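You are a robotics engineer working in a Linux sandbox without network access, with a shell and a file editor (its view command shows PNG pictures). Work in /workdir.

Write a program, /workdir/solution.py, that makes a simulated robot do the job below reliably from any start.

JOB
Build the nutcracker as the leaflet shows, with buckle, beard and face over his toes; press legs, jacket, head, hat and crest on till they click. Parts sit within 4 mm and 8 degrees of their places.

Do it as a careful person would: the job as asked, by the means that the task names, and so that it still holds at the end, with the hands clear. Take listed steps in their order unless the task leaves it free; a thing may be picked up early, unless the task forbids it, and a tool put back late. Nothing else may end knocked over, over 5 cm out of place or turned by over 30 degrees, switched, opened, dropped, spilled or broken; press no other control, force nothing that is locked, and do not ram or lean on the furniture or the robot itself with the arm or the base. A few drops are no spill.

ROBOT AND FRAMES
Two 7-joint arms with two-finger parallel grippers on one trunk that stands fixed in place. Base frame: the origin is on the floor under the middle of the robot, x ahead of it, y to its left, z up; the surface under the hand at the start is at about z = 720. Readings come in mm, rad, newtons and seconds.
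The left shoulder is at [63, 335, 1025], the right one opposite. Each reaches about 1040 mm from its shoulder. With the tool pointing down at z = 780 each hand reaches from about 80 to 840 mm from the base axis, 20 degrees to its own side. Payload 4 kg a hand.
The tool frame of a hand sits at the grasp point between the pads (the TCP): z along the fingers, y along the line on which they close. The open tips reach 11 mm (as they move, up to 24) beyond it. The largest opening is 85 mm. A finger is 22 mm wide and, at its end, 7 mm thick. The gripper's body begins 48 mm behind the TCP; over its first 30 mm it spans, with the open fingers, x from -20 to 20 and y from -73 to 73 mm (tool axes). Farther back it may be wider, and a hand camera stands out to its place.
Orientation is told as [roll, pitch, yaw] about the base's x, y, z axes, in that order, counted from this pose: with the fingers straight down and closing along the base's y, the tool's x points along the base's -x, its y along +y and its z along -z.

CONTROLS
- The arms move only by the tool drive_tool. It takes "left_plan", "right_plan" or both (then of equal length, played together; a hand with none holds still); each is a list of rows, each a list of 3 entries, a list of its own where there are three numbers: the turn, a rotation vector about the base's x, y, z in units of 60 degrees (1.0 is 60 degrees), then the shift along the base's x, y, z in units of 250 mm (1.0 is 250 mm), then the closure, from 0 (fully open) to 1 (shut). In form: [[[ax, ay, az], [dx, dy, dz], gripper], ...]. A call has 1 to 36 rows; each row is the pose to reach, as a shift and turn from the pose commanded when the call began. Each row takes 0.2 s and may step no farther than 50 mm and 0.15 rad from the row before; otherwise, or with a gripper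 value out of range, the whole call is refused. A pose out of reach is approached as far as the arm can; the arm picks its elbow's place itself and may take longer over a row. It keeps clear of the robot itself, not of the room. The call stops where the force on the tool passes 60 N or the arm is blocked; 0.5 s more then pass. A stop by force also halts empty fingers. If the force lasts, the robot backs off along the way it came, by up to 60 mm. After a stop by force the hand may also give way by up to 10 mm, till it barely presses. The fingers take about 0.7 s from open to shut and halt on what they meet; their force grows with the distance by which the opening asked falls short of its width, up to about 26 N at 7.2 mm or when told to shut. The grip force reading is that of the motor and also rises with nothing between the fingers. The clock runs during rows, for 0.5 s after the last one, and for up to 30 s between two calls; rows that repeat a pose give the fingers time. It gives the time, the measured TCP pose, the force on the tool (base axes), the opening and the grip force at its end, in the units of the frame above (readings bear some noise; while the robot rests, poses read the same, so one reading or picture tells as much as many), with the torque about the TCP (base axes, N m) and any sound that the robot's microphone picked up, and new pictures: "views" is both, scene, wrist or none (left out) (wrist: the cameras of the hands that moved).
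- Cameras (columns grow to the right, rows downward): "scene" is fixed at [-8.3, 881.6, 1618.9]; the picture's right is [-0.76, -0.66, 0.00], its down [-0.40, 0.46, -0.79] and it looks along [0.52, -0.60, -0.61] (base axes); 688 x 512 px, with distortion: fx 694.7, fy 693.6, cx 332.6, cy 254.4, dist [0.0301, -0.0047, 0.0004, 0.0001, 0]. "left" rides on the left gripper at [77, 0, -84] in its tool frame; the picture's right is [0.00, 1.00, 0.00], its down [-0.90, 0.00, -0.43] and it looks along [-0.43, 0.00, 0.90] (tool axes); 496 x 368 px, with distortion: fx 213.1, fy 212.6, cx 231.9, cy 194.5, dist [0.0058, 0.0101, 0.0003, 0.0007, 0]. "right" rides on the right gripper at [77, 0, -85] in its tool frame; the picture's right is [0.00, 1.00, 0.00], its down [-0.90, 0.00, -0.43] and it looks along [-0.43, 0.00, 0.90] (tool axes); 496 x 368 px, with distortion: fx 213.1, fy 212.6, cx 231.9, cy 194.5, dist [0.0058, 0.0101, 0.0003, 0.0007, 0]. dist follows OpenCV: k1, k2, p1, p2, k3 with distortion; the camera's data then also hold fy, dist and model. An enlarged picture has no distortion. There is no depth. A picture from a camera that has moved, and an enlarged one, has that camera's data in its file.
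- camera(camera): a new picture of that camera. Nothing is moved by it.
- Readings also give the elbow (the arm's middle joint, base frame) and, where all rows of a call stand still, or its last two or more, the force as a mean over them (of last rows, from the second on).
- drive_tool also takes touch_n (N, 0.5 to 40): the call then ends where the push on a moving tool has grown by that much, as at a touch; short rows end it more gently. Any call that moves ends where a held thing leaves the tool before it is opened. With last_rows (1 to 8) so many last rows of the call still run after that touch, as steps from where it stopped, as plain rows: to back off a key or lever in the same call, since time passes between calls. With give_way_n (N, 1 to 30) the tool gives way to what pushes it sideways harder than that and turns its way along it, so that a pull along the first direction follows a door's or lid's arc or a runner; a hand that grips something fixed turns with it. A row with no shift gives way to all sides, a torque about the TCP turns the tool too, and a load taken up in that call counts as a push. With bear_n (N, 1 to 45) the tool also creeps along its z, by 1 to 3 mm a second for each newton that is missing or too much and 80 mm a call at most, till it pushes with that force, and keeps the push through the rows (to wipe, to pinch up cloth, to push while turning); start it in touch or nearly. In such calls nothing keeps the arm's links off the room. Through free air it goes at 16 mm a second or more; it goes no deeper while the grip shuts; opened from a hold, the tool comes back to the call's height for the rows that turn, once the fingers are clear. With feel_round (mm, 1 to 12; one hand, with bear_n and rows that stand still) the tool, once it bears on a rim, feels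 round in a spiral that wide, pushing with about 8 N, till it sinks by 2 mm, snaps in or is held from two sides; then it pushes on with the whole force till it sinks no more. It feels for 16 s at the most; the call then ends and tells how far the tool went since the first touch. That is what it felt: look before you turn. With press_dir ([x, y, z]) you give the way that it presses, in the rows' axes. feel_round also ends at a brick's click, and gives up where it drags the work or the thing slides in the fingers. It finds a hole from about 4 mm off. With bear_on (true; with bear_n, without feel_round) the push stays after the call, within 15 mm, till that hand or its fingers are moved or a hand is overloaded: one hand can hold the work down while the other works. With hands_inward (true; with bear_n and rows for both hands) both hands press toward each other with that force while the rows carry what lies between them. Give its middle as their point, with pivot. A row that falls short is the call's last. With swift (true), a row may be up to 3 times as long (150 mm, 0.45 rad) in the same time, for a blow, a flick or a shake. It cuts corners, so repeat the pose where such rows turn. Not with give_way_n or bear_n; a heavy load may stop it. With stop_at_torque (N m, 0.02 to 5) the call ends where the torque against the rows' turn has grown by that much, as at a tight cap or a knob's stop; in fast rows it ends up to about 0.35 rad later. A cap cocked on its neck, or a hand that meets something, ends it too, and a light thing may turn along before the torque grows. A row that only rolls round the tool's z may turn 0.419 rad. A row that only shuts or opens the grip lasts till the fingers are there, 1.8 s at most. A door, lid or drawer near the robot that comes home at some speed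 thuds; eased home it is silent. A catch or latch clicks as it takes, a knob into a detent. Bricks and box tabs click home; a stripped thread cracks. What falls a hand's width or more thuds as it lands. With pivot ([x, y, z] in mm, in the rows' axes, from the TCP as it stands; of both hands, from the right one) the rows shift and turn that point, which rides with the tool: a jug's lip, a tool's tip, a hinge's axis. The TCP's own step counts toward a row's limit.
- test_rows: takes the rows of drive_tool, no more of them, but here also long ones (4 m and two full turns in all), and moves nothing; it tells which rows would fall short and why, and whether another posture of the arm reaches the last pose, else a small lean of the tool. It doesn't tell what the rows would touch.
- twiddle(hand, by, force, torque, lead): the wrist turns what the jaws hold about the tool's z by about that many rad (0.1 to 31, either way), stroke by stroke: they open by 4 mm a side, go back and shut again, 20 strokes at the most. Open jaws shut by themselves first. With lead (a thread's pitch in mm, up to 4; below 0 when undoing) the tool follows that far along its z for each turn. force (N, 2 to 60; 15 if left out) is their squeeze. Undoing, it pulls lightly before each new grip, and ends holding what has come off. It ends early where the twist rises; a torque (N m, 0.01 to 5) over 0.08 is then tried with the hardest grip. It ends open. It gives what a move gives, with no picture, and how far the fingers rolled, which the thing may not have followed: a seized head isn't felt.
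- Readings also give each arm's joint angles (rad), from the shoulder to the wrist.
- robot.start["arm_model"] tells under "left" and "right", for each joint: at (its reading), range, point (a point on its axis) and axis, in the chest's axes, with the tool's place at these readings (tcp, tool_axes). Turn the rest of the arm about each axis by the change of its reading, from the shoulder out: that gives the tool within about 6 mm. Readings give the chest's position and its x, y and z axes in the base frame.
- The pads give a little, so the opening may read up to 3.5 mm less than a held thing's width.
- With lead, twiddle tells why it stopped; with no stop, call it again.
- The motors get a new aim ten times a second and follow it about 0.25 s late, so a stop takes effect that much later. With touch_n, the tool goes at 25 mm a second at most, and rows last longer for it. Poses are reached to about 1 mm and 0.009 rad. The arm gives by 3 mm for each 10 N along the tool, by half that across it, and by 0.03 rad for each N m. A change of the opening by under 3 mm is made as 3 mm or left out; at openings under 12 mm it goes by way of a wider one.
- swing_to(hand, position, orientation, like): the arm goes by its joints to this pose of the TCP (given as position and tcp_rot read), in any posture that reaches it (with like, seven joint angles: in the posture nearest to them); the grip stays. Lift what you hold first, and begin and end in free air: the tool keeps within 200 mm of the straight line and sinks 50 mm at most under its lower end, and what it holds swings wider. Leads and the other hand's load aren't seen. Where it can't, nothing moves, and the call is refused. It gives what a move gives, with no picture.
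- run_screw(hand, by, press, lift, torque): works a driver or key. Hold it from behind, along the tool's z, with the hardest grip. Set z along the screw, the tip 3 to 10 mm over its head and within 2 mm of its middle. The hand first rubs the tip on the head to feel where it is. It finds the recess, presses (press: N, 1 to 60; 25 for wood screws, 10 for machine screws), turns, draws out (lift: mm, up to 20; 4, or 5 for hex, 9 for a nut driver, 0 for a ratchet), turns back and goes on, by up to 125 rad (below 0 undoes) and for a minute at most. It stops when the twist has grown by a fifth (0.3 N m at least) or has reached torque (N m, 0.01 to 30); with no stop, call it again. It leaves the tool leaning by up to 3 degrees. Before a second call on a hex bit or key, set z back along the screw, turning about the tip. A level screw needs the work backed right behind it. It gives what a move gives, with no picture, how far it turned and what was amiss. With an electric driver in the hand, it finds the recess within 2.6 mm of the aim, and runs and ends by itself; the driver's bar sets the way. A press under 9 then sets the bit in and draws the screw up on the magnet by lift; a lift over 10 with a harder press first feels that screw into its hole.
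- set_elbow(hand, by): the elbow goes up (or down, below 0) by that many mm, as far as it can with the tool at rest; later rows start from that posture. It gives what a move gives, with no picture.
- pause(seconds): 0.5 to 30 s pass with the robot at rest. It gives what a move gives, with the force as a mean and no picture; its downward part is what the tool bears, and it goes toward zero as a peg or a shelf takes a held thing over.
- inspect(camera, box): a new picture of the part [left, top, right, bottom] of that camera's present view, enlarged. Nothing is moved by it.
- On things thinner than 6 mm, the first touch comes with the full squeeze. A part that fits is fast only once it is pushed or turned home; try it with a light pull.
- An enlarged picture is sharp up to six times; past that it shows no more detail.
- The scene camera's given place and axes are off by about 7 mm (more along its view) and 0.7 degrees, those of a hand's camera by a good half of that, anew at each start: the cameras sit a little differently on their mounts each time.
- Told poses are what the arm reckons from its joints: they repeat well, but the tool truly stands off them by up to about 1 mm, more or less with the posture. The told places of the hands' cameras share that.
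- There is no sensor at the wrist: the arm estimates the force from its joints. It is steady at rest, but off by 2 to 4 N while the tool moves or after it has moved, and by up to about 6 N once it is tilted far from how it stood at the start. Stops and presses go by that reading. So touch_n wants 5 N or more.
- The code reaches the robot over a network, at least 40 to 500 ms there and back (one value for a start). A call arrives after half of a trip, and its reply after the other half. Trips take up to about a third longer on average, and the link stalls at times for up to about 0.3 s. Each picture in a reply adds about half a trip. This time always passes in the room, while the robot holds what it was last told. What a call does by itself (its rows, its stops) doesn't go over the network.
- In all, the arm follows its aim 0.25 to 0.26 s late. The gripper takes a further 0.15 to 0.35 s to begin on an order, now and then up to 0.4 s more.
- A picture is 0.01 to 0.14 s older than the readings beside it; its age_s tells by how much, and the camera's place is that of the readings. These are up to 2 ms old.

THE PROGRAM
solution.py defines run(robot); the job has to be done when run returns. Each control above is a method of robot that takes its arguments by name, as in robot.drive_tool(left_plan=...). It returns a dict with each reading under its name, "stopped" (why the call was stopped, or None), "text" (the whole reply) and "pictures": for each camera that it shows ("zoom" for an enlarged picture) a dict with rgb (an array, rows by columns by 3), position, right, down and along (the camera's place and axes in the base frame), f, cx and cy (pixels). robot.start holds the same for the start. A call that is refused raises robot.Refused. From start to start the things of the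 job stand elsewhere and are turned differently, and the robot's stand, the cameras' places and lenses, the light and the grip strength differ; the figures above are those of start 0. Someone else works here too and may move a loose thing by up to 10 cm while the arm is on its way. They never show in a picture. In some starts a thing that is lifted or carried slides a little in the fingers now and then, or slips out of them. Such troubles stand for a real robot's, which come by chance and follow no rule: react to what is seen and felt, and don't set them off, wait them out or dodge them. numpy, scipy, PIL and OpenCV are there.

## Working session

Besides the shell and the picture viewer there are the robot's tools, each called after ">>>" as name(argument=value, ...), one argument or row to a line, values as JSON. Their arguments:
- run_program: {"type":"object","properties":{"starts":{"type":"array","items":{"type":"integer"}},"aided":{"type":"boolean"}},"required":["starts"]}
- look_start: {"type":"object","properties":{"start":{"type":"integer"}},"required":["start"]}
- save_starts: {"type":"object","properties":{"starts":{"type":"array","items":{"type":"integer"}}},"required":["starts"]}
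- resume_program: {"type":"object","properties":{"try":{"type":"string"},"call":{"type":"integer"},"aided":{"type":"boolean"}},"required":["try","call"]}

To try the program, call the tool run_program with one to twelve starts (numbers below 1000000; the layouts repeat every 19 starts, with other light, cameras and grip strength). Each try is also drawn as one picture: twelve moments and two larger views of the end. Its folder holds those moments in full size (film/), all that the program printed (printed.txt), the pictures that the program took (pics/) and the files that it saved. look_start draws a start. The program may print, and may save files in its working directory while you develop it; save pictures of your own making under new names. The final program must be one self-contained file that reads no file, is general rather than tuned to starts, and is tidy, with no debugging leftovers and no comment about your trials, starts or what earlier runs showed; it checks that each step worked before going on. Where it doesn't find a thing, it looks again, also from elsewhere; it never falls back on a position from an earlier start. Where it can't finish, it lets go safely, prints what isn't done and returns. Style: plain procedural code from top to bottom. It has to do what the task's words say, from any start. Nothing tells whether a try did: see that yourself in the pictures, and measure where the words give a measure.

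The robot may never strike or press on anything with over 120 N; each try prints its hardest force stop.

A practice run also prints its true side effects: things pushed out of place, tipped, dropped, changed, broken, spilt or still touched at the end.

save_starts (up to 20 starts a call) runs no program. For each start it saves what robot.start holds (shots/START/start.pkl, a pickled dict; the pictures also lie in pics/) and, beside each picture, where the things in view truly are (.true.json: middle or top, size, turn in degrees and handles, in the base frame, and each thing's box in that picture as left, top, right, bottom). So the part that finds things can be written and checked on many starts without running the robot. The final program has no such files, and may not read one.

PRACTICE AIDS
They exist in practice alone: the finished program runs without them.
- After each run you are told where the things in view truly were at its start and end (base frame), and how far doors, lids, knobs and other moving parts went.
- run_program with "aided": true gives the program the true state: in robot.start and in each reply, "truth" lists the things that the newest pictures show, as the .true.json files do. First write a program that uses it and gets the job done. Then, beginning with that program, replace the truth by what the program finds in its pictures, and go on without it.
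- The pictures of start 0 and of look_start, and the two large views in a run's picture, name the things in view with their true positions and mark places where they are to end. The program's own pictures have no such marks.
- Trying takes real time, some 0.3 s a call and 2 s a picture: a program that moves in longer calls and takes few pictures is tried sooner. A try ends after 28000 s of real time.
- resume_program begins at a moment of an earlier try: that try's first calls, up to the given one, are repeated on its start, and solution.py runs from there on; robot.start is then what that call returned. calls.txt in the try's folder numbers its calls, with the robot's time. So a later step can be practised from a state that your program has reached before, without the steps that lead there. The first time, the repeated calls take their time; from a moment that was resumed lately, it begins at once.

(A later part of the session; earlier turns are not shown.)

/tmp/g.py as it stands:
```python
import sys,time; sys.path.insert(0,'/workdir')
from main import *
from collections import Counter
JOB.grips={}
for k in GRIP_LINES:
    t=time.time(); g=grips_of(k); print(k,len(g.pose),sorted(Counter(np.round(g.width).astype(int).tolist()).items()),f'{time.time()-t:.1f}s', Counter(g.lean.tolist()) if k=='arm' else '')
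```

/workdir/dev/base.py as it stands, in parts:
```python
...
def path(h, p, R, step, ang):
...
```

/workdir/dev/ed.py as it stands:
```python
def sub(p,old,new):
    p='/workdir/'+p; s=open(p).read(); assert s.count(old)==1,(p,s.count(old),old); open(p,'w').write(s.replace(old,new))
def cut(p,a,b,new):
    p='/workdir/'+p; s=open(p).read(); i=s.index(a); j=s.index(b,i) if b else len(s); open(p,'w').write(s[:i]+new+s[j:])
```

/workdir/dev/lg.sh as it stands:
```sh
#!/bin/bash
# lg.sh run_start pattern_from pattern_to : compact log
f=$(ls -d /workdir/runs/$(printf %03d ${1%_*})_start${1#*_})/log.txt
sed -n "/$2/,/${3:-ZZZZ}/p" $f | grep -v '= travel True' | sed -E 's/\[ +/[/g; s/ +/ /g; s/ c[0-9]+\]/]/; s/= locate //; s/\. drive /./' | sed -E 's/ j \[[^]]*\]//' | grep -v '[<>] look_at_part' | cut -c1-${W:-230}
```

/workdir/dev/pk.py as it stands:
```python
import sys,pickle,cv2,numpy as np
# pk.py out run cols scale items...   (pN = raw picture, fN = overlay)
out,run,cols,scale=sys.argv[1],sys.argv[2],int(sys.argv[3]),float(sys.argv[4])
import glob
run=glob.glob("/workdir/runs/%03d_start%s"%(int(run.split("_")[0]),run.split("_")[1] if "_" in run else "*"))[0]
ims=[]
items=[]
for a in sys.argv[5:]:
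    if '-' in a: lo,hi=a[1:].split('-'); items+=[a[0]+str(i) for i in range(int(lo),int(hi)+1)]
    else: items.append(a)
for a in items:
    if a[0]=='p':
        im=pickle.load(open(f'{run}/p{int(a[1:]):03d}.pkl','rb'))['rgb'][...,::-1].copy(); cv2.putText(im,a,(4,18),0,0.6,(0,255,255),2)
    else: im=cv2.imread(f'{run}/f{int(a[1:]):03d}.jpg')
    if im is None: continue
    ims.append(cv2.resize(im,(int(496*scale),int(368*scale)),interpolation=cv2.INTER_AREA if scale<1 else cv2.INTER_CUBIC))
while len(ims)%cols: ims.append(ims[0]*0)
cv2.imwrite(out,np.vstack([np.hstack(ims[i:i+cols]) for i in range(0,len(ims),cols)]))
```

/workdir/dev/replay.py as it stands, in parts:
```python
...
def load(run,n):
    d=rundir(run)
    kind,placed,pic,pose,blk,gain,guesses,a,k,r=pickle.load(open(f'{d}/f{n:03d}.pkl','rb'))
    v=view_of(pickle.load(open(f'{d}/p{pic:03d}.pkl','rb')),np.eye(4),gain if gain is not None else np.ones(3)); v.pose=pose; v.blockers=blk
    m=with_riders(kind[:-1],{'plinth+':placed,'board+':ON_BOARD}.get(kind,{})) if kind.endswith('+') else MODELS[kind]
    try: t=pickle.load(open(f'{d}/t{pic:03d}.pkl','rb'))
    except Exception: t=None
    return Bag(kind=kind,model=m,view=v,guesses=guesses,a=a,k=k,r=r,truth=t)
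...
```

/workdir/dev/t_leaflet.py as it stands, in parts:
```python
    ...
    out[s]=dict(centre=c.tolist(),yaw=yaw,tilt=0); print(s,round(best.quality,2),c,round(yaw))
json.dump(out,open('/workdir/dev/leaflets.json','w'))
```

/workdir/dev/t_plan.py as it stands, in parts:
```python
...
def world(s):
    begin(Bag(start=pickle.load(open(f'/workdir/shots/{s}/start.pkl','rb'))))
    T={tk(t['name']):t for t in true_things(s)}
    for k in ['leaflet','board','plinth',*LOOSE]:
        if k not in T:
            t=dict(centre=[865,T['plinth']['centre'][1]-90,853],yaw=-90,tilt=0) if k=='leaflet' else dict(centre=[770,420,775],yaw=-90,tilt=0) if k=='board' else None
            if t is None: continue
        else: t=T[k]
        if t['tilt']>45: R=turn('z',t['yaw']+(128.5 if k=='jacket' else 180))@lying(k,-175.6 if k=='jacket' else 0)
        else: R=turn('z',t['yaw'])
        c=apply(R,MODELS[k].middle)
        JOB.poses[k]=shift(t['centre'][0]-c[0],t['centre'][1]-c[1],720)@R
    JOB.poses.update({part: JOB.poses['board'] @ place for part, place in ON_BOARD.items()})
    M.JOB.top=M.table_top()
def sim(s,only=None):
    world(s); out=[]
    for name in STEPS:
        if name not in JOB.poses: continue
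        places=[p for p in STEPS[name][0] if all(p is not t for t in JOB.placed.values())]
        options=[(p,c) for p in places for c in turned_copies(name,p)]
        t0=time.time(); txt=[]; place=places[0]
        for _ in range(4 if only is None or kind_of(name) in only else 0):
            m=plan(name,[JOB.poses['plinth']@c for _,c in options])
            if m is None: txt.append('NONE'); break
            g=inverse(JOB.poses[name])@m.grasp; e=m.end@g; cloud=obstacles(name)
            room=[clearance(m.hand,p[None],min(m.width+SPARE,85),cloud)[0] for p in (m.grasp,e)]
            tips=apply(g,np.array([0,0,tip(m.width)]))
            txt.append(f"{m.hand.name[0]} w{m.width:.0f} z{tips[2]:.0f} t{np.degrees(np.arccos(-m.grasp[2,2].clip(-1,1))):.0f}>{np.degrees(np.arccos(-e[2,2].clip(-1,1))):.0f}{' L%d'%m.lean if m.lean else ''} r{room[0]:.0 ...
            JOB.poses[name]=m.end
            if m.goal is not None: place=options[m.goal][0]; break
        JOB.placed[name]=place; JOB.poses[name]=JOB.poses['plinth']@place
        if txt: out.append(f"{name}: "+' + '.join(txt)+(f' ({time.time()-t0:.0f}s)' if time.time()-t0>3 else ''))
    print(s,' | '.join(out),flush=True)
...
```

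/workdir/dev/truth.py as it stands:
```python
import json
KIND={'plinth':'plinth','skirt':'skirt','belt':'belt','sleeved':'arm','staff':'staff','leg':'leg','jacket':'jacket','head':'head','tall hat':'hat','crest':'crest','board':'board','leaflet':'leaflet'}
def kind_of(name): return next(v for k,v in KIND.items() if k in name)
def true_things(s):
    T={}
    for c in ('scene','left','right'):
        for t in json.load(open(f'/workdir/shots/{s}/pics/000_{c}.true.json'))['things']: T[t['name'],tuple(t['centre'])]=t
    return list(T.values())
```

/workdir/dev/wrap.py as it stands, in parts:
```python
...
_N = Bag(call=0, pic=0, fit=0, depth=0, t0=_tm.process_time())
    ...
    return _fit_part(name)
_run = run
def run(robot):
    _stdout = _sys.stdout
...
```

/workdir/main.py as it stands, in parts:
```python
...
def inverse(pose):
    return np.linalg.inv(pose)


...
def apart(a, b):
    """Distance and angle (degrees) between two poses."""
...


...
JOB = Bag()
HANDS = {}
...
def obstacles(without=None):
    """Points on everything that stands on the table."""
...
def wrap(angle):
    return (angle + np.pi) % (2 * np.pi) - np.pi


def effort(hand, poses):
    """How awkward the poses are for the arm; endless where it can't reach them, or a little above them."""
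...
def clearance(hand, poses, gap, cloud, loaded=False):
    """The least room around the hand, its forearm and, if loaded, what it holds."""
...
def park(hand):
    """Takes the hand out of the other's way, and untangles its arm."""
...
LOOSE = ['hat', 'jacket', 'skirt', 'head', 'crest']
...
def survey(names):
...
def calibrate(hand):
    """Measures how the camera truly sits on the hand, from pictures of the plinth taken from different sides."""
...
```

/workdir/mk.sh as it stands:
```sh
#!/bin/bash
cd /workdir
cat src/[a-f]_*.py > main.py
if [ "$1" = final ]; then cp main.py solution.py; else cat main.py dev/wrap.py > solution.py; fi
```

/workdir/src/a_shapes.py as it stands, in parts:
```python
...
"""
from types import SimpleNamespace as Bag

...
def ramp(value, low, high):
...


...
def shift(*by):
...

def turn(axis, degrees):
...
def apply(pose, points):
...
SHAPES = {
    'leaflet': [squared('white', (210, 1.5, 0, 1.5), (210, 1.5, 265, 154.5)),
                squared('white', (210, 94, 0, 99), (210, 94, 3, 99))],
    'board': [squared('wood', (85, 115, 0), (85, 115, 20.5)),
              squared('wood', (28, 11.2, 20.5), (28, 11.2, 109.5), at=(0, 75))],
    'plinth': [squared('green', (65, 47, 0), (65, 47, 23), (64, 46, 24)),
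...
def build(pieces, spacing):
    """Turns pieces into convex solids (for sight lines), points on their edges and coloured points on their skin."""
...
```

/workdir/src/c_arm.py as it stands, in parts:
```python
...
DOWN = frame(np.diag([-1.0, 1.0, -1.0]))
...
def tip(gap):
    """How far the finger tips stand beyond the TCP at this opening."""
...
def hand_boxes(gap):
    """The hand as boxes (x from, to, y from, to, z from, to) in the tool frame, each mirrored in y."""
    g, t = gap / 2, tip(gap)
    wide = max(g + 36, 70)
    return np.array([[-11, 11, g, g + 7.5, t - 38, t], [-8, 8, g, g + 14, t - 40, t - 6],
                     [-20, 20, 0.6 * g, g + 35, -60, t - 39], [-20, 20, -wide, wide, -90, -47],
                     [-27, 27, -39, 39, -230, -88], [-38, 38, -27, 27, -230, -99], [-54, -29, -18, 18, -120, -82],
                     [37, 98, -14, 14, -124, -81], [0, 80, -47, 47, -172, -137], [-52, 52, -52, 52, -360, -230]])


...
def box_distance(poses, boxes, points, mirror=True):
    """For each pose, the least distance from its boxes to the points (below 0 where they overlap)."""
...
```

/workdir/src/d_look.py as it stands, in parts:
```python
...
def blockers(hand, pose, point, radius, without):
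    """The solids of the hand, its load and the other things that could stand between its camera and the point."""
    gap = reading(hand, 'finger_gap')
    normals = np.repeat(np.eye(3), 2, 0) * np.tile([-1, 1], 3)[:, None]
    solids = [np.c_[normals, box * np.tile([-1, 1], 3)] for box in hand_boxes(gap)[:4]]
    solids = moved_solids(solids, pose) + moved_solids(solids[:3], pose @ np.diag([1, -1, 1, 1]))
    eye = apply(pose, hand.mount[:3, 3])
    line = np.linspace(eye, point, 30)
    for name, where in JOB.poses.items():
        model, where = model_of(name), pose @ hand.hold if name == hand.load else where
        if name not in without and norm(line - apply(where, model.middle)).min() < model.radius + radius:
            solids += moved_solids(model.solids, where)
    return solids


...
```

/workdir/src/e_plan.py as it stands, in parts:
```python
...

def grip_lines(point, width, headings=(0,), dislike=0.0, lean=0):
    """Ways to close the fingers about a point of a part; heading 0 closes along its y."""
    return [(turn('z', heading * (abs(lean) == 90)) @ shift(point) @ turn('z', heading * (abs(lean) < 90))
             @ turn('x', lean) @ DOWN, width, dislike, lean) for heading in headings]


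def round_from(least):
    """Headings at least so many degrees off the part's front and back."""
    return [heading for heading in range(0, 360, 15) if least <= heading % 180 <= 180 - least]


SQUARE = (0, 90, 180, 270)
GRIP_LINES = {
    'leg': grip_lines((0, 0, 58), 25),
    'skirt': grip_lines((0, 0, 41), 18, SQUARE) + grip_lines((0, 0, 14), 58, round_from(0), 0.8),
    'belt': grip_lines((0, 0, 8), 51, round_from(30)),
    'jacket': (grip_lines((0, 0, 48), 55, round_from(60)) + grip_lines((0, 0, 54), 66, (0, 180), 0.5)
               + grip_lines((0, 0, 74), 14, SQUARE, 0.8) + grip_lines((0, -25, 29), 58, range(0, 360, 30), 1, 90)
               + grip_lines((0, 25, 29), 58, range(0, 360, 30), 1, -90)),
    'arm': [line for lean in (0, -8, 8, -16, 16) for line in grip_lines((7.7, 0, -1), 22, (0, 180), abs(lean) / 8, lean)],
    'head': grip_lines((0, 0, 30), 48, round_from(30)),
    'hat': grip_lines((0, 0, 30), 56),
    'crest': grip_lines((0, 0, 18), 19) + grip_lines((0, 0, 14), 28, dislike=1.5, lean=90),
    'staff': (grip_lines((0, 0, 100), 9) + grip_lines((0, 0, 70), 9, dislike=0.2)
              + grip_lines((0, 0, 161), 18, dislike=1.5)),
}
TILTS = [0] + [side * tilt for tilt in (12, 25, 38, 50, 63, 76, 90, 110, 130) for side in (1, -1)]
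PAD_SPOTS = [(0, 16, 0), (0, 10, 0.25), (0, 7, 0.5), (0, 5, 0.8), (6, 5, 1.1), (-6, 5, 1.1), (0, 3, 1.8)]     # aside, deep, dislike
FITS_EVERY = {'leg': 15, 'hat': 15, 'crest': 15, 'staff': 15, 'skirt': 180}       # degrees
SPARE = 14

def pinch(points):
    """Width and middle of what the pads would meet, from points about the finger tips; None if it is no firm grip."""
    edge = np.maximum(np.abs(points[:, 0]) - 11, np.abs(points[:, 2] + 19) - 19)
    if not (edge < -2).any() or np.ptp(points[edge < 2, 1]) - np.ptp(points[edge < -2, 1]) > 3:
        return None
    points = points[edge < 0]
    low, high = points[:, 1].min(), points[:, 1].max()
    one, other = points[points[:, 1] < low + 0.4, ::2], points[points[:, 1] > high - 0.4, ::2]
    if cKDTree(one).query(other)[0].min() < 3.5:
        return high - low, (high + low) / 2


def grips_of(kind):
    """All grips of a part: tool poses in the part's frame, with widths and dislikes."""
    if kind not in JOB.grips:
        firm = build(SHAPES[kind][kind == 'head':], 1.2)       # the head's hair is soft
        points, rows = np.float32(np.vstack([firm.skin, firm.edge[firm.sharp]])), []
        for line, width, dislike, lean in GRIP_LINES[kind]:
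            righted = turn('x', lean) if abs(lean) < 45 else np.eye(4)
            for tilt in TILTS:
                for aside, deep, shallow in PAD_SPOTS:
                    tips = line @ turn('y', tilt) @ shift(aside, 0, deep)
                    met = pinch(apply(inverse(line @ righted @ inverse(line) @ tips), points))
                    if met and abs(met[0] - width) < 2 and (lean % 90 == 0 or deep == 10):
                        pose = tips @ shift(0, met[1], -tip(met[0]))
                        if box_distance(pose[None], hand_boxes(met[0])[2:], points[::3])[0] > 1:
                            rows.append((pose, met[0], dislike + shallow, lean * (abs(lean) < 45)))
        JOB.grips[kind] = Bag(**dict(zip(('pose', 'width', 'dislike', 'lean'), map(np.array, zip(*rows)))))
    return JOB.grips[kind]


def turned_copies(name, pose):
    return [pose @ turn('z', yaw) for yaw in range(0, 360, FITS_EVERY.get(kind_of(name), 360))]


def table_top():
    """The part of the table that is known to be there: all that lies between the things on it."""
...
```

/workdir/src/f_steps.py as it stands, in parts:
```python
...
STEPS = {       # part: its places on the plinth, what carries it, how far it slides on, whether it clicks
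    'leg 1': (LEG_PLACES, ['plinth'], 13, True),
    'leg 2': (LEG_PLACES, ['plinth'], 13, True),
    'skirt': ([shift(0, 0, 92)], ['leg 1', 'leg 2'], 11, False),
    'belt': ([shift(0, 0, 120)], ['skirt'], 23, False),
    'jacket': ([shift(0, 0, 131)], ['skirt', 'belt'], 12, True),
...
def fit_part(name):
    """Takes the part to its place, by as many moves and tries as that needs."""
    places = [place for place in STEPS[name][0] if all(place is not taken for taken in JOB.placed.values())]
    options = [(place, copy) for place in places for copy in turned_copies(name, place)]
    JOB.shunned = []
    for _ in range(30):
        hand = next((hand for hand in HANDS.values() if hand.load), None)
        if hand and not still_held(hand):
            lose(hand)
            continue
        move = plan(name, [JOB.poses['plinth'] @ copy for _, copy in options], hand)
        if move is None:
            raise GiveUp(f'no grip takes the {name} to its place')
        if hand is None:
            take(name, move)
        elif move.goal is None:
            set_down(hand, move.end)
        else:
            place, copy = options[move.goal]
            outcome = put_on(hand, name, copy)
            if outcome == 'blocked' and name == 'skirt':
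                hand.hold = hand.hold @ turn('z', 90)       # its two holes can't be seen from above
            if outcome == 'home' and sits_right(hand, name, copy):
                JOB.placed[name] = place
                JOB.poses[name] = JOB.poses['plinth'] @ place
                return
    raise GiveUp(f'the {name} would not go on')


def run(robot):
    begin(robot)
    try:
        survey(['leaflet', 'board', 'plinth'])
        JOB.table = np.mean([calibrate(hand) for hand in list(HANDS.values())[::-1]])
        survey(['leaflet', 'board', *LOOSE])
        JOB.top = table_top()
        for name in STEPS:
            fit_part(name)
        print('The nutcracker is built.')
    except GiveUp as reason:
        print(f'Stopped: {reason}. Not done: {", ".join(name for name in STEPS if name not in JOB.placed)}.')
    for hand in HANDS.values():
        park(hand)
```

```bash
cd /workdir; python3 - <<'E'
import json,sys; sys.path.insert(0,'dev')
from ed import *
d=json.load(open('dev/leaflets.json')); d['7']=dict(centre=[865,60,853],yaw=-90,tilt=0); json.dump(d,open('dev/leaflets.json','w'))
sub('dev/t_plan.py',"dict(centre=[865,T['plinth']['centre'][1]-90,853],yaw=-90,tilt=0)","__import__('json').load(open('/workdir/dev/leaflets.json'))[str(s)]")
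sub('dev/t_plan.py',"g=inverse(JOB.poses[name])@m.grasp; e=m.end@g; cloud=obstacles(name)","g=inverse(JOB.poses[name])@m.grasp; cloud=obstacles(name); e=max([c@g for c in turned_copies(name,m.end)],key=lambda p:np.isfinite(effort(m.hand,p))*clearance(m.hand,p[None],min(m.width+SPARE,85),cloud)[0])")
E
OMP_NUM_THREADS=1 python3 dev/t_plan.py 1 4 10 12 16 17 jacket hat crest
```

```text
1 jacket: r w58 z29 t26>26 r36/36 halt[ 672. -177.] + r w67 z48 t37>50 r12/30 (6s) | hat: l w56 z14 t12>12 r16/15 | crest: r w19 z18 t2>90 r5/7
4 jacket: l w66 z60 t5>90 r23/3 (4s) | hat: l w56 z15 t25>25 r14/13 | crest: NONE
10 jacket: r w67 z57 t23>23 r15/15 halt[ 585. -187.] + l w67 z48 t37>50 r11/30 (6s) | hat: l w56 z14 t12>12 r16/15 | crest: r w28 z14 t15>2 r4/5 halt[ 684. -179.] + r w19 z18 t1>90 r5/7 (12s)
12 jacket: r w67 z54 t5>90 r12/22 (4s) | hat: r w56 z15 t25>25 r14/13 | crest: r w19 z25 t21>21 r4/4 halt[ 688. -337.] + r w19 z18 t1>90 r5/7 (6s)
16 jacket: r w67 z49 t24>63 r15/21 halt[620.  75.] + l w56 z32 t12>12 r30/26 (5s) | hat: r w56 z17 t38>38 r14/11 | crest: l w19 z18 t1>90 r5/7
17 jacket: l w56 z33 t25>25 r32/24 (4s) | hat: r w56 z15 t25>25 r14/13 | crest: r w19 z25 t21>21 r4/4 halt[ 688. -287.] + r w19 z18 t1>90 r5/7 (9s)
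```

```bash
cd /workdir; cat > /tmp/e.py <<'E'
import sys; sys.path.insert(0,'/workdir/dev')
from ed import *
cut('src/e_plan.py',"def grip_lines","def round_from",'''def grip_lines(point, widest, headings=(0,), dislike=0.0, slant=0, lean=0):
    """Ways to close the fingers about a point of a part; heading 0 closes along its y.

    A slant tips the closing line toward the part's axis. So does a lean, but the part then rights itself in the grip.
    """
    return [Bag(pose=turn('z', heading * bool(slant)) @ shift(point) @ turn('z', heading * (not slant)) @ turn('x', slant)
                @ DOWN, widest=widest, dislike=dislike, lean=lean, skew=11 if slant % 90 else 3.5) for heading in headings]


''')
cut('src/e_plan.py',"GRIP_LINES = {","TILTS =",'''GRIP_LINES = {
    'leg': grip_lines((0, 0, 58), 27),
    'skirt': grip_lines((0, 0, 41), 19, SQUARE) + grip_lines((0, 0, 14), 59, round_from(0), 0.8),
    'belt': grip_lines((0, 0, 8), 53, round_from(30)),
    'jacket': (grip_lines((0, 0, 48), 57, round_from(60)) + grip_lines((0, 0, 54), 68, (0, 180), 0.5)
               + grip_lines((0, 0, 74), 15, SQUARE, 0.8) + grip_lines((0, -25, 29), 59, range(0, 360, 30), 1, 90)
               + grip_lines((0, 25, 29), 59, range(0, 360, 30), 1, -90)),
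    'arm': sum((grip_lines((7.7, 0, -1), 23, (0, 180), abs(lean) / 8, lean=lean) for lean in (0, -8, 8, -16, 16)), []),
    'head': grip_lines((0, 0, 30), 49, round_from(30)),
    'hat': grip_lines((0, 0, 30), 57),
    'crest': (grip_lines((0, 0, 18), 20) + grip_lines((0, 0, 14), 29, dislike=1.5, slant=90)
              + sum((grip_lines((0, 0, 14), 33, dislike=2.5, slant=slant) for slant in (-60, -40, -20, 20, 40, 60)), [])),
    'staff': (grip_lines((0, 0, 100), 10) + grip_lines((0, 0, 70), 10, dislike=0.2)
              + grip_lines((0, 0, 161), 19, dislike=1.5)),
}
''')
cut('src/e_plan.py',"def pinch","def turned_copies",'''def pinch(points):
    """What the pads would meet, from points about the finger tips: its width, its middle, and by how far the two
    touches miss each other. None if a small error in placing the pads would change the width."""
    edge = np.maximum(np.abs(points[:, 0]) - 11, np.abs(points[:, 2] + 19) - 19)
    if not (edge < -2).any() or np.ptp(points[edge < 2, 1]) - np.ptp(points[edge < -2, 1]) > 3:
        return None
    points = points[edge < 0]
    low, high = points[:, 1].min(), points[:, 1].max()
    one, other = points[points[:, 1] < low + 0.4, ::2], points[points[:, 1] > high - 0.4, ::2]
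    return Bag(width=high - low, middle=(high + low) / 2, skew=cKDTree(one).query(other)[0].min())


def grips_of(kind):
    """All grips of a part: tool poses in the part's frame, with widths and dislikes."""
    if kind not in JOB.grips:
        firm = build(SHAPES[kind][kind == 'head':], 1.2)       # the pads don't bear on the head's hair
        points, rows = np.float32(np.vstack([firm.skin, firm.edge[firm.sharp]])), []
        for line, tilt, (aside, deep, shallow) in product(GRIP_LINES[kind], TILTS, PAD_SPOTS):
            tips = turn('y', tilt) @ shift(aside, 0, deep)
            met = pinch(apply(inverse(line.pose @ tips), points))
            if met and met.width < line.widest and met.skew < line.skew and (deep == 10 or not line.lean):
                pose = line.pose @ turn('x', -line.lean) @ tips @ shift(0, met.middle, -tip(met.width))
                if box_distance(pose[None], hand_boxes(met.width)[2:], points[::3])[0] > 1:
                    rows.append((pose, met.width, line.dislike + shallow, line.lean))
        JOB.grips[kind] = Bag(**dict(zip(('pose', 'width', 'dislike', 'lean'), map(np.array, zip(*rows)))))
    return JOB.grips[kind]


''')
sub('src/a_shapes.py',"from types import","from itertools import product\nfrom types import")
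sub('src/c_arm.py',"""    wide = max(g + 36, 70)
""","""    wide = max(g + 36, 70)
    knuckle = -47 - 11 * ramp(gap, 66, 35)
""")
sub('src/c_arm.py',"[-20, 20, -wide, wide, -90, -47],","[-20, 20, -wide, wide, -90, knuckle],\n                     [-20, 20, -g - 43, g + 43, -70, -47],")
sub('src/c_arm.py',"[-20, 20, -g - 43, g + 43, -70, -47],","[-20, 20, -min(g + 46, wide), min(g + 46, wide), -70, -47],")
sub('src/d_look.py',"hand_boxes(gap)[:4]]","hand_boxes(gap)[:5]]")
E
python3 /tmp/e.py; ./mk.sh; python3 /tmp/g.py | grep -E "crest|arm|jacket"; OMP_NUM_THREADS=1 python3 dev/t_plan.py 4 10 12 15 18 crest arm
```

```text
jacket 1962 [(14, 32), (55, 66), (56, 896), (58, 752), (65, 4), (66, 70), (67, 124), (68, 18)] 4.2s 
arm 388 [(22, 388)] 0.7s Counter({0: 252, -8: 34, 8: 34, -16: 34, 16: 34})
crest 884 [(19, 133), (22, 50), (23, 44), (27, 2), (28, 389), (30, 266)] 0.4s 
4 arm 1: l w22 z-5 t9>12 r8/9 | arm 2: l w22 z-5 t9>12 r8/9 | crest: r w28 z19 t41>41 r3/3 halt[588. -12.] + l w19 z18 t1>90 r5/7 (11s)
10 arm 1: l w22 z-6 t3>0 r8/9 | arm 2: l w22 z-3 t22>25 r7/9 | crest: r w28 z14 t15>2 r4/5 halt[ 684. -179.] + r w19 z18 t1>90 r5/7 (20s)
12 arm 1: l w22 z-3 t22>25 r8/9 | arm 2: l w22 z-6 t3>0 r8/9 | crest: r w19 z25 t21>21 r4/4 halt[ 688. -337.] + r w19 z18 t1>90 r5/7 (11s)
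15 arm 1: l w22 z-11 t16>16 L-16 r3/4 | arm 2: l w22 z-10 t18>20 L-16 r4/5 | crest: r w19 z18 t1>90 r5/7
18 arm 1: l w22 z-11 t16>16 L16 r3/4 | arm 2: l w22 z-10 t18>20 L16 r4/5 | crest: r w19 z18 t1>90 r5/7
```

```bash
cd /workdir; cat > dev/resume_hook.py <<'E'
def _run(robot):
    call, job, hands = _pk.load(open(STATE,'rb'))
    _N.call = call
    r = robot.pause(seconds=0.5)
    r = dict(r, pictures={n: robot.camera(camera=n)['pictures'][n] for n in ('left','right')})
    robot.start = r
    _begin = globals()['begin']
    def begin(robot):
        _begin(robot); vars(JOB).update(job)
        for h in hands: vars(HANDS[h]).update(hands[h])
    globals()['begin'] = begin
    globals()['get_bearings'] = lambda: None
    _main(robot)
E
python3 - <<'E'
import sys; sys.path.insert(0,'/workdir/dev')
from ed import *
sub('src/f_steps.py',"if all(place is not taken for taken in JOB.placed.values())]","if all(apart(place, taken)[0] > 1 for taken in JOB.placed.values())]")
cut('src/f_steps.py',"def run(robot)",None,'''def get_bearings():
    survey(['leaflet', 'board', 'plinth'])
    JOB.table = np.mean([calibrate(hand) for hand in list(HANDS.values())[::-1]])
    survey(['leaflet', 'board', *LOOSE])
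    JOB.top = table_top()


def run(robot):
    begin(robot)
    try:
        get_bearings()
        for name in STEPS:
            if name not in JOB.placed:
                fit_part(name)
        print('The nutcracker is built.')
    except GiveUp as reason:
        print(f'Stopped: {reason}. Not done: {", ".join(name for name in STEPS if name not in JOB.placed)}.')
    for hand in HANDS.values():
        park(hand)
''')
sub('dev/wrap.py',"_run = run\n","_run = _main = run\n")
E
./mk.sh
```

```text
(no output)
```

>>> run_program(
  starts=[0,2],
  aided=true,
)

```text
start 0: the program crashed; ended at 401 s after 258 calls; force stops 0; side effects: nc arm1 is still touched; picture: runs/017_start0/film.png
truly, at the start (base frame, mm): nutcracker plinth middle [642.0, 133.0, 738.0], turned 151.0 degrees; coat skirt middle [625.0, -17.0, 746.0], turned 1.0 degrees; buckled belt middle [693.0, 403.0, 746.0], turned -97.0 degrees; sleeved arm middle [754.0, 318.0, 795.0], turned -97.0 degrees; sleeved arm middle [762.0, 381.0, 795.0], turned 83.0 degrees; parade staff middle [634.0, 405.0, 810.0], turned -97.0 degrees; booted leg middle [592.0, 309.0, 780.0], turned -97.0 degrees; booted leg middle [652.0, 302.0, 780.0], turned -97.0 degrees; braided jacket middle [641.0, -351.0, 747.0], turned 136.0 degrees; painted head middle [761.0, -334.0, 746.0], turned -55.0 degrees; tall hat middle [676.0, -111.0, 744.0], turned 117.0 degrees; hat crest middle [584.0, -220.0, 729.0], turned -123.0 degrees; nutcracker parts board middle [684.0, 359.0, 775.0], turned -97.0 degrees; nutcracker leaflet middle [860.0, -41.0, 853.0], turned -91.0 degrees
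truly, at the end (base frame, mm): nutcracker plinth middle [642.0, 133.0, 738.0], turned 151.0 degrees; coat skirt middle [642.0, 132.0, 838.0], turned 151.0 degrees; buckled belt middle [643.0, 133.0, 846.0], turned 151.0 degrees; sleeved arm middle [615.0, 147.0, 877.0], turned 151.0 degrees; sleeved arm middle [763.0, 381.0, 823.0], turned 84.0 degrees; parade staff middle [634.0, 405.0, 810.0], turned -97.0 degrees; booted leg middle [629.0, 140.0, 784.0], turned 1.0 degrees; booted leg middle [655.0, 126.0, 784.0], turned 2.0 degrees; braided jacket middle [640.0, 128.0, 890.0], turned 151.0 degrees; painted head middle [761.0, -334.0, 746.0], turned -55.0 degrees; tall hat middle [676.0, -111.0, 744.0], turned 117.0 degrees; hat crest middle [584.0, -220.0, 729.0], turned -123.0 degrees; nutcracker parts board middle [684.0, 359.0, 775.0], turned -97.0 degrees; nutcracker leaflet middle [860.0, -41.0, 853.0], turned -91.0 degrees
The jacket slipped out of the right hand.
Stopped: the arm 2 would not go on. Not done: arm 2, head, hat, crest, staff.

Traceback (most recent call last):
  File "solution.py", line 1577, in run
    _run(_Rec(robot))
    ~~~~^^^^^^^^^^^^^
  File "solution.py", line 1486, in run
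    park(hand)
    ~~~~^^^^^^
  File "solution.py", line 1525, in g
    try: r = f(*a, **k)
             ~^^^^^^^^^
  File "solution.py", line 739, in park
    raise GiveUp(f'the {hand.name} arm finds no way back')
<run_path>.GiveUp: the left arm finds no way back

start 2: the program ran to its end; ended at 802 s after 463 calls; force stops 0; side effects: nc staff is still touched; picture: runs/017_start2/film.png
truly, at the start (base frame, mm): nutcracker plinth middle [649.0, -31.0, 738.0], turned 141.0 degrees; coat skirt middle [670.0, -231.0, 746.0], turned 24.0 degrees; buckled belt middle [681.0, 320.0, 746.0], turned -70.0 degrees; sleeved arm middle [774.0, 272.0, 795.0], turned -70.0 degrees; sleeved arm middle [752.0, 331.0, 795.0], turned 110.0 degrees; parade staff middle [628.0, 295.0, 810.0], turned -70.0 degrees; booted leg middle [634.0, 191.0, 780.0], turned -70.0 degrees; booted leg middle [690.0, 211.0, 780.0], turned -70.0 degrees; braided jacket middle [791.0, -387.0, 747.0], turned 75.0 degrees; painted head middle [603.0, -345.0, 746.0], turned -59.0 degrees; tall hat middle [687.0, -443.0, 744.0], turned 168.0 degrees; hat crest middle [605.0, -466.0, 729.0], turned -8.0 degrees; nutcracker parts board middle [693.0, 276.0, 775.0], turned -70.0 degrees; nutcracker leaflet middle [850.0, -78.0, 853.0], turned -91.0 degrees
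truly, at the end (base frame, mm): nutcracker plinth middle [649.0, -31.0, 738.0], turned 141.0 degrees; coat skirt middle [650.0, -31.0, 838.0], turned 142.0 degrees; buckled belt middle [651.0, -30.0, 846.0], turned 142.0 degrees; sleeved arm middle [674.0, -51.0, 874.0], turned -39.0 degrees; sleeved arm middle [625.0, -11.0, 874.0], turned 141.0 degrees; parade staff middle [447.0, -599.0, 986.0], turned -108.0 degrees; booted leg middle [638.0, -22.0, 784.0], turned -161.0 degrees; booted leg middle [661.0, -40.0, 784.0], turned -25.0 degrees; braided jacket middle [647.0, -35.0, 890.0], turned 141.0 degrees; painted head middle [652.0, -29.0, 944.0], turned 145.0 degrees; tall hat middle [650.0, -31.0, 984.0], turned 86.0 degrees; hat crest middle [650.0, -31.0, 1013.0], turned -89.0 degrees
Stopped: the staff would not go on. Not done: staff.
```

View /workdir/runs/017_start2/film.png

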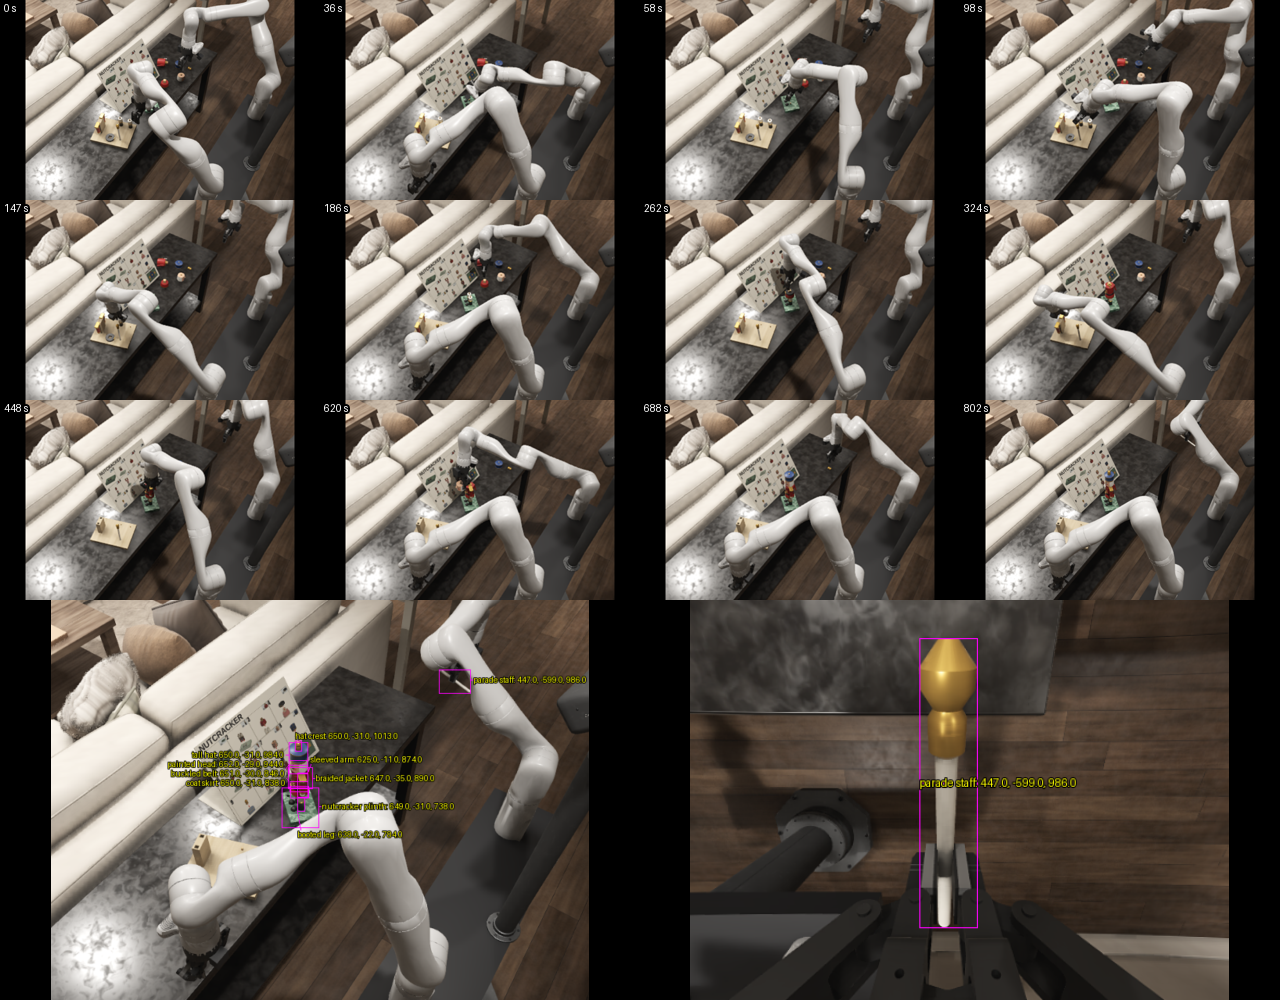

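```bash
cd /workdir; W=150 dev/lg.sh 17_0 'fit_part jacket' | grep -v -E '^\[[0-9]+ t[0-9]+\] \.' | head -75
```

```text
[169 t248] > fit_part jacket
[169 t248] = plan jacket right w67.3 lean0 tilt 38 at [642.6 -370.5 753.9] goal None end [620. 0. 720.1][0. 0. -75.]
[169 t248] > take jacket
[172 t258] f58 p63 jacket q0.89 e0.93 c0.82 n3 [649.8 -312.2 745.7]zyz[-95.1 86.9 -175.7] ERR [0.5 1. 0.4] yaw 3 tilt 87/86
[172 t258] f59 p63 jacket q0.89 e0.93 c0.82 n387 [649.8 -312.2 745.7]zyz[-95.1 86.9 -175.7] ERR [0.5 1. 0.4] yaw 3 tilt 87/86
[174 t263] f60 p64 jacket q0.82 e0.93 c0.68 n3 [650.1 -312.4 745.6]zyz[-95.2 86.7 -175.8] ERR [0.7 0.8 0.4] yaw 1 tilt 87/86
[177 t267] f61 p65 jacket q0.85 e0.92 c0.76 n18 [650.6 -312.9 773. ]zyz[-95.3 86.5 -175.3] ERR [0.1 0.3 -0.1] yaw -2 tilt 86/87
[177 t267] = look_at_load True hold [40.9 -1.2 -42.7]zyz[-180. 49.5 -179.9]
[177 t267] = plan jacket right w67.6 lean0 tilt 50 at [622.7 -5.4 779. ] goal None end [620. 0. 720.1][0. 0. -75.]
[177 t267] > set_down right
[177 t267] > park left
[181 t275] = travel False right
[181 t275] > lose right
The jacket slipped out of the right hand.
[184 t279] f62 p66 jacket q0.27 e0.22 c0.35 n3 [643.5 -323.1 745.5]zyz[-101.2 86.6 -175.6] ERR [-24.8 1.2 1.4] yaw -83 tilt 87/86
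[184 t279] f63 p66 jacket q0.90 e0.88 c0.93 n423 [633.5 -328.3 745.5]zyz[-48.8 86.6 -155.3] ERR [-0.4 0.7 -0.3] yaw -0 tilt 87/86
[184 t279] = plan jacket right w67.9 lean0 tilt 33 at [663.2 -373.3 760.2] goal None end [620. 0. 720.1][0. 0. 150.]
[184 t279] > take jacket
[187 t284] f64 p67 jacket q0.90 e0.89 c0.92 n3 [634.4 -328.4 745.6]zyz[-48.8 86.6 -155.1] ERR [0.4 0.6 -0.2] yaw -0 tilt 87/86
[187 t284] f65 p67 jacket q0.90 e0.89 c0.92 n387 [634.4 -328.4 745.6]zyz[-48.8 86.6 -155.1] ERR [0.4 0.6 -0.2] yaw -0 tilt 87/86
[189 t290] f66 p68 jacket q0.90 e0.92 c0.87 n3 [634.3 -328.3 745.6]zyz[-48.8 86.6 -155.1] ERR [0.3 0.6 -0.2] yaw -0 tilt 87/86
[192 t294] f67 p69 jacket q0.56 e0.44 c0.83 n18 [630.7 -321.5 766.9]zyz[-49.9 87.3 -153.6] ERR [-1.9 4.2 -0.5] yaw 2 tilt 87/87
[192 t294] = look_at_load False hold [42.2 -1.4 -38.8]zyz[-179.6 63.2 179.4]
[192 t294] = plan jacket right w66.4 lean0 tilt 63 at [605.6 6.2 775.3] goal None end [620. 0. 720.1][0. 0. 150.]
[192 t294] > set_down right
[195 t302] f68 p70 jacket q0.65 e0.56 c0.82 n18 [624. -4.1 742.5][-1.7 1.4 151.4] ERR [-0.7 -0.1 0.8] yaw -5 tilt 2/4
[195 t302] = look_at_load True hold [41.8 0.2 -44.4]zyz[178.8 61.8 -178.6]
[195 t302] = plan jacket right w66.4 lean0 tilt 62 at [604. 11. 778.] goal None end [620. 0. 720.1][0. 0. 150.]
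[195 t302] > set_down right
[198 t306] f69 p71 jacket q0.90 e0.93 c0.85 n18 [620.6 0.5 745.6][-2.1 0.1 153.6] ERR [-0.3 -0.3 0.9] yaw -1 tilt 2/2
[198 t306] = look_at_load True hold [41.9 -0.3 -44.6]zyz[176.3 61.9 -173.7]
[198 t306] = plan jacket right w66.4 lean0 tilt 62 at [605.6 13.5 778.1] goal None end [620. 0. 720.1][0. 0. 150.]
[198 t306] > set_down right
[201 t310] f70 p72 jacket q0.91 e0.95 c0.85 n18 [620. 0.4 744.6][-0.4 -0.2 150.9] ERR [-0.5 -0.3 0. ] yaw -0 tilt 0/0
[201 t310] = look_at_load True hold [42.1 -0.8 -44.4]zyz[176.2 62. -173.1]
[205 t317] = plan jacket left w55.9 lean0 tilt 0 at [620. 0. 772.4] goal 0 end [642.3 131.7 850.8][0. 0. 150.4]
[205 t317] > take jacket
[205 t317] > park right
[210 t326] f71 p73 jacket q0.87 e0.89 c0.85 n3 [620.7 -0.3 720. ][0. 0. 150.3] ERR [0.2 -0.6 0.5] yaw -1 tilt 0/0
[210 t326] f72 p73 jacket q0.87 e0.89 c0.85 n39 [620.7 -0.3 720. ][0. 0. 150.3] ERR [0.2 -0.6 0.5] yaw -1 tilt 0/0
[212 t331] f73 p74 jacket q0.88 e0.92 c0.83 n3 [621. -0.4 719.6][0. 0.1 150.4] ERR [0.5 -0.7 0.1] yaw -1 tilt 0/0
[216 t336] f74 p75 jacket q0.88 e0.91 c0.84 n18 [620.4 -0.8 747.2][0.1 0.1 150.7] ERR [-0.1 -0.1 -0.3] yaw -0 tilt 0/0
[216 t336] = look_at_load True hold [0.5 0.3 -52.6][0. 0.2 -59.8]
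[216 t336] = plan jacket left w55.7 lean0 tilt 0 at [642.7 132.1 903.4] goal 0 end [642.3 131.7 850.8][0. 0. 150.4]
[216 t336] > put_on left jacket
[219 t340] f75 p76 plinth+ q0.85 e0.79 c0.94 n3 [642.1 131.8 720.5][-0.2 0.1 150.5] ERR [0. -1.2 1. ] yaw -1 tilt 0/0
[219 t340] = measure_figure [641.5 131.5 851.9][0.1 -0.2 150.5]
[222 t344] f76 p77 jacket q0.88 e0.91 c0.84 n18 [641.8 131.4 871.2][-0. -0.2 150.1] ERR [0.4 -0.1 -0.3] yaw 0 tilt 0/0
[222 t344] = look_at_load True hold [0.5 0.3 -52.9][-0.1 0.2 -59.8]
[227 t354] < put_on home
[227 t354] > sits_right left jacket
[228 t354] f77 p78 jacket q0.89 e0.91 c0.85 n1 [642.3 132. 851.4][0. 0.1 150.1] ERR [0.7 -0.3 -0.1] yaw 0 tilt 0/0
[228 t354] < sits_right True
[228 t354] > fit_part arm 1
[228 t354] = plan arm 1 left w21.6 lean0 tilt 3 at [753.3 301.4 847.8] goal 0 end [613.6 148. 909.5][0. 0. 150.5]
[228 t354] > take arm 1
[231 t359] f78 p79 arm q0.96 e0.95 c0.97 n3 [754.5 315.8 830.4][-1.5 3.5 -97. ] ERR [-0.2 0. 0.5] yaw -0 tilt 4/3
[233 t363] f79 p80 arm q0.94 e0.91 c1.00 n3 [754.5 315.5 829.7][-2.8 3.9 -97. ] ERR [-0.9 0.1 -0.1] yaw -0 tilt 5/3
[238 t369] f80 p81 arm q0.91 e0.85 c1.00 n18 [754.1 313.2 852.7][-2.8 -0.8 -96.7] ERR [-2.7 -5.1 -5.2] yaw 0 tilt 3/3
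[238 t369] = look_at_load True hold [-11.4 0. -24. ][0.2 -4.6 0.3]
[238 t369] = plan arm 1 left w22.3 lean0 tilt 5 at [602. 154.5 932.5] goal 0 end [613.6 148. 909.5][0. 0. 150.5]
[238 t369] > put_on left arm 1
[241 t375] f81 p82 plinth+ q0.82 e0.78 c0.87 n3 [642.6 131.7 719.8][-0.1 0.2 150.3] ERR [0.5 -1.3 0.3] yaw -1 tilt 0/0
[241 t375] = measure_figure [613.3 148.1 908.5][-0. 0.2 150.1]
[244 t379] f82 p83 arm q0.86 e0.78 c0.99 n18 [614.3 148.1 928.8][-0.2 0.8 148.7] ERR [-2.2 3. -4.1] yaw -1 tilt 1/4
[244 t379] = look_at_load True hold [-12.6 0.2 -22.4][0.4 -4.1 -1.1]
[249 t390] < put_on home
[249 t390] > sits_right left arm 1
[250 t390] f83 p84 arm q0.83 e0.74 c0.98 n1 [611.3 149.3 908.1][-0.1 0.8 150.2] ERR [-3.2 2.1 -3.8] yaw -1 tilt 1/6
[250 t390] < sits_right True
[250 t390] > fit_part arm 2
[250 t390] = plan arm 2 left w21.6 lean0 tilt 9 at [764.7 392.4 848.8] goal 0 end [671.1 115.5 908.8][0. 0. -29.7]
[250 t390] > take arm 2
[253 t393] f84 p85 arm q0.95 e0.95 c0.96 n3 [762.8 382. 829.7][-0.1 2.7 83. ] ERR [0.7 -0.6 -0.1] yaw -0 tilt 3/3
[255 t397] f85 p86 arm q0.90 e0.94 c0.84 n3 [762.6 381.7 829.2][-0.1 3. 83.1] ERR [0.4 -1.1 -0.7] yaw 0 tilt 3/3
```

```bash
cd /workdir; W=190 dev/lg.sh 17_0 '^\[177 ' '^\[182 ' | grep -E '\] \.|test' ; echo; W=190 dev/lg.sh 17_0 '^\[233 ' '^\[250 '| grep -E '\] \.|test'; echo; W=190 dev/lg.sh 17_0 '^\[255 ' | head -20; python3 dev/pk.py /tmp/a.png 17_0 3 0.85 f67 f68 f79-85
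```

```text
[179 t267] .l 9 [429.9 599.9 1000.3] F [-1.2 1.1 0.2] gap 67.3 
[181 t271] .r 21 [640.2 -314. 819.7] F [-1.3 0.6 0.5] gap 0.0 ['stopped in row 8 (right hand): the held thing left the tool; the commanded pose is now the measured one']
[182 t275] .r 1 [640.3 -314.1 819.6] F [0. 1.4 0.3] gap 84.7 

[234 t363] .l 2 [752.9 300.6 846.6] F [-0.6 0.7 0.8] gap 35.7 
[235 t364] .l 2 [753.1 300.5 848.3] F [-0.5 0.7 0.5] gap 35.7 
[236 t365] .l 1 [753.1 300.5 848.2] F [-0.5 0.8 0.5] gap 22.3 
[237 t367] .l 6 [753.7 300.2 875.9] F [0.4 1.7 -0.9] gap 22.3 
[240 t369] .l 24 [571.6 171.8 952.6] F [0.3 1.4 0.9] gap 22.3 
[243 t375] .l 7 [601.8 155.4 950. ] F [-1. 1.7 1.3] gap 22.0 
[245 t379] .l 2 [601. 155. 946.8] F [0.2 1.7 2.4] gap 22.0 
[246 t381] .l 9 {'touch_n': 8} [600.4 154.7 937.7] F [-1.1 0.5 2.6] gap 22.0 ["stopped in row 8 (left hand): the force on the tool changed by as much as was asked; the commanded pose now lie
[247 t383] .l 14 {'bear_n': 9} [600.7 155.3 931.2] F [-1.5 2.4 2.3] gap 22.0 
[248 t386] .l 1 [600.9 154.9 931.2] F [0.6 0.5 0.7] gap 36.0 
[249 t388] .l 6 [596.3 157.3 996.1] F [0. 1.5 -0.2] gap 36.0 

[255 t397] f85 p86 arm q0.90 e0.94 c0.84 n3 [762.6 381.7 829.2][-0.1 3. 83.1] ERR [0.4 -1.1 -0.7] yaw 0 tilt 3/3
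[256 t397] .l 1 [763.8 392.5 849.2] F [-2.7 0.6 2. ] gap 22.0 
[257 t399] .l 6 [764. 392.5 876.3] F [-0.1 1.8 -0.1] gap 22.0 
[258 t401] f86 p87 arm q0.88 e0.94 c0.80 n18 [763.2 381.8 856.6][-0.1 3.2 83. ] ERR [0.1 -1.2 -1.2] yaw -1 tilt 3/3
[258 t401] = look_at_load True hold [13.8 0.5 -17.8][-0.1 12.2 -179.9]
[258 t401] = plan arm 2 left w22.0 lean0 tilt 12 at [679.8 111.1 929.1] goal 0 end [671.1 115.5 908.8][0. 0. -29.7]
[258 t401] > put_on left arm 2
[258 t401] = travel False left
[258 t401] = plan arm 2 left w22.0 lean0 tilt 12 at [679.8 111.1 929.1] goal 0 end [671.1 115.5 908.8][0. 0. -29.7]
[258 t401] > put_on left arm 2
[258 t401] = travel False left
[258 t401] = plan arm 2 left w22.0 lean0 tilt 12 at [679.8 111.1 929.1] goal 0 end [671.1 115.5 908.8][0. 0. -29.7]
[258 t401] > put_on left arm 2
[258 t401] = travel False left
[258 t401] = plan arm 2 left w22.0 lean0 tilt 12 at [679.8 111.1 929.1] goal 0 end [671.1 115.5 908.8][0. 0. -29.7]
[258 t401] > put_on left arm 2
[258 t401] = travel False left
[258 t401] = plan arm 2 left w22.0 lean0 tilt 12 at [679.8 111.1 929.1] goal 0 end [671.1 115.5 908.8][0. 0. -29.7]
[258 t401] > put_on left arm 2
[258 t401] = travel False left
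```

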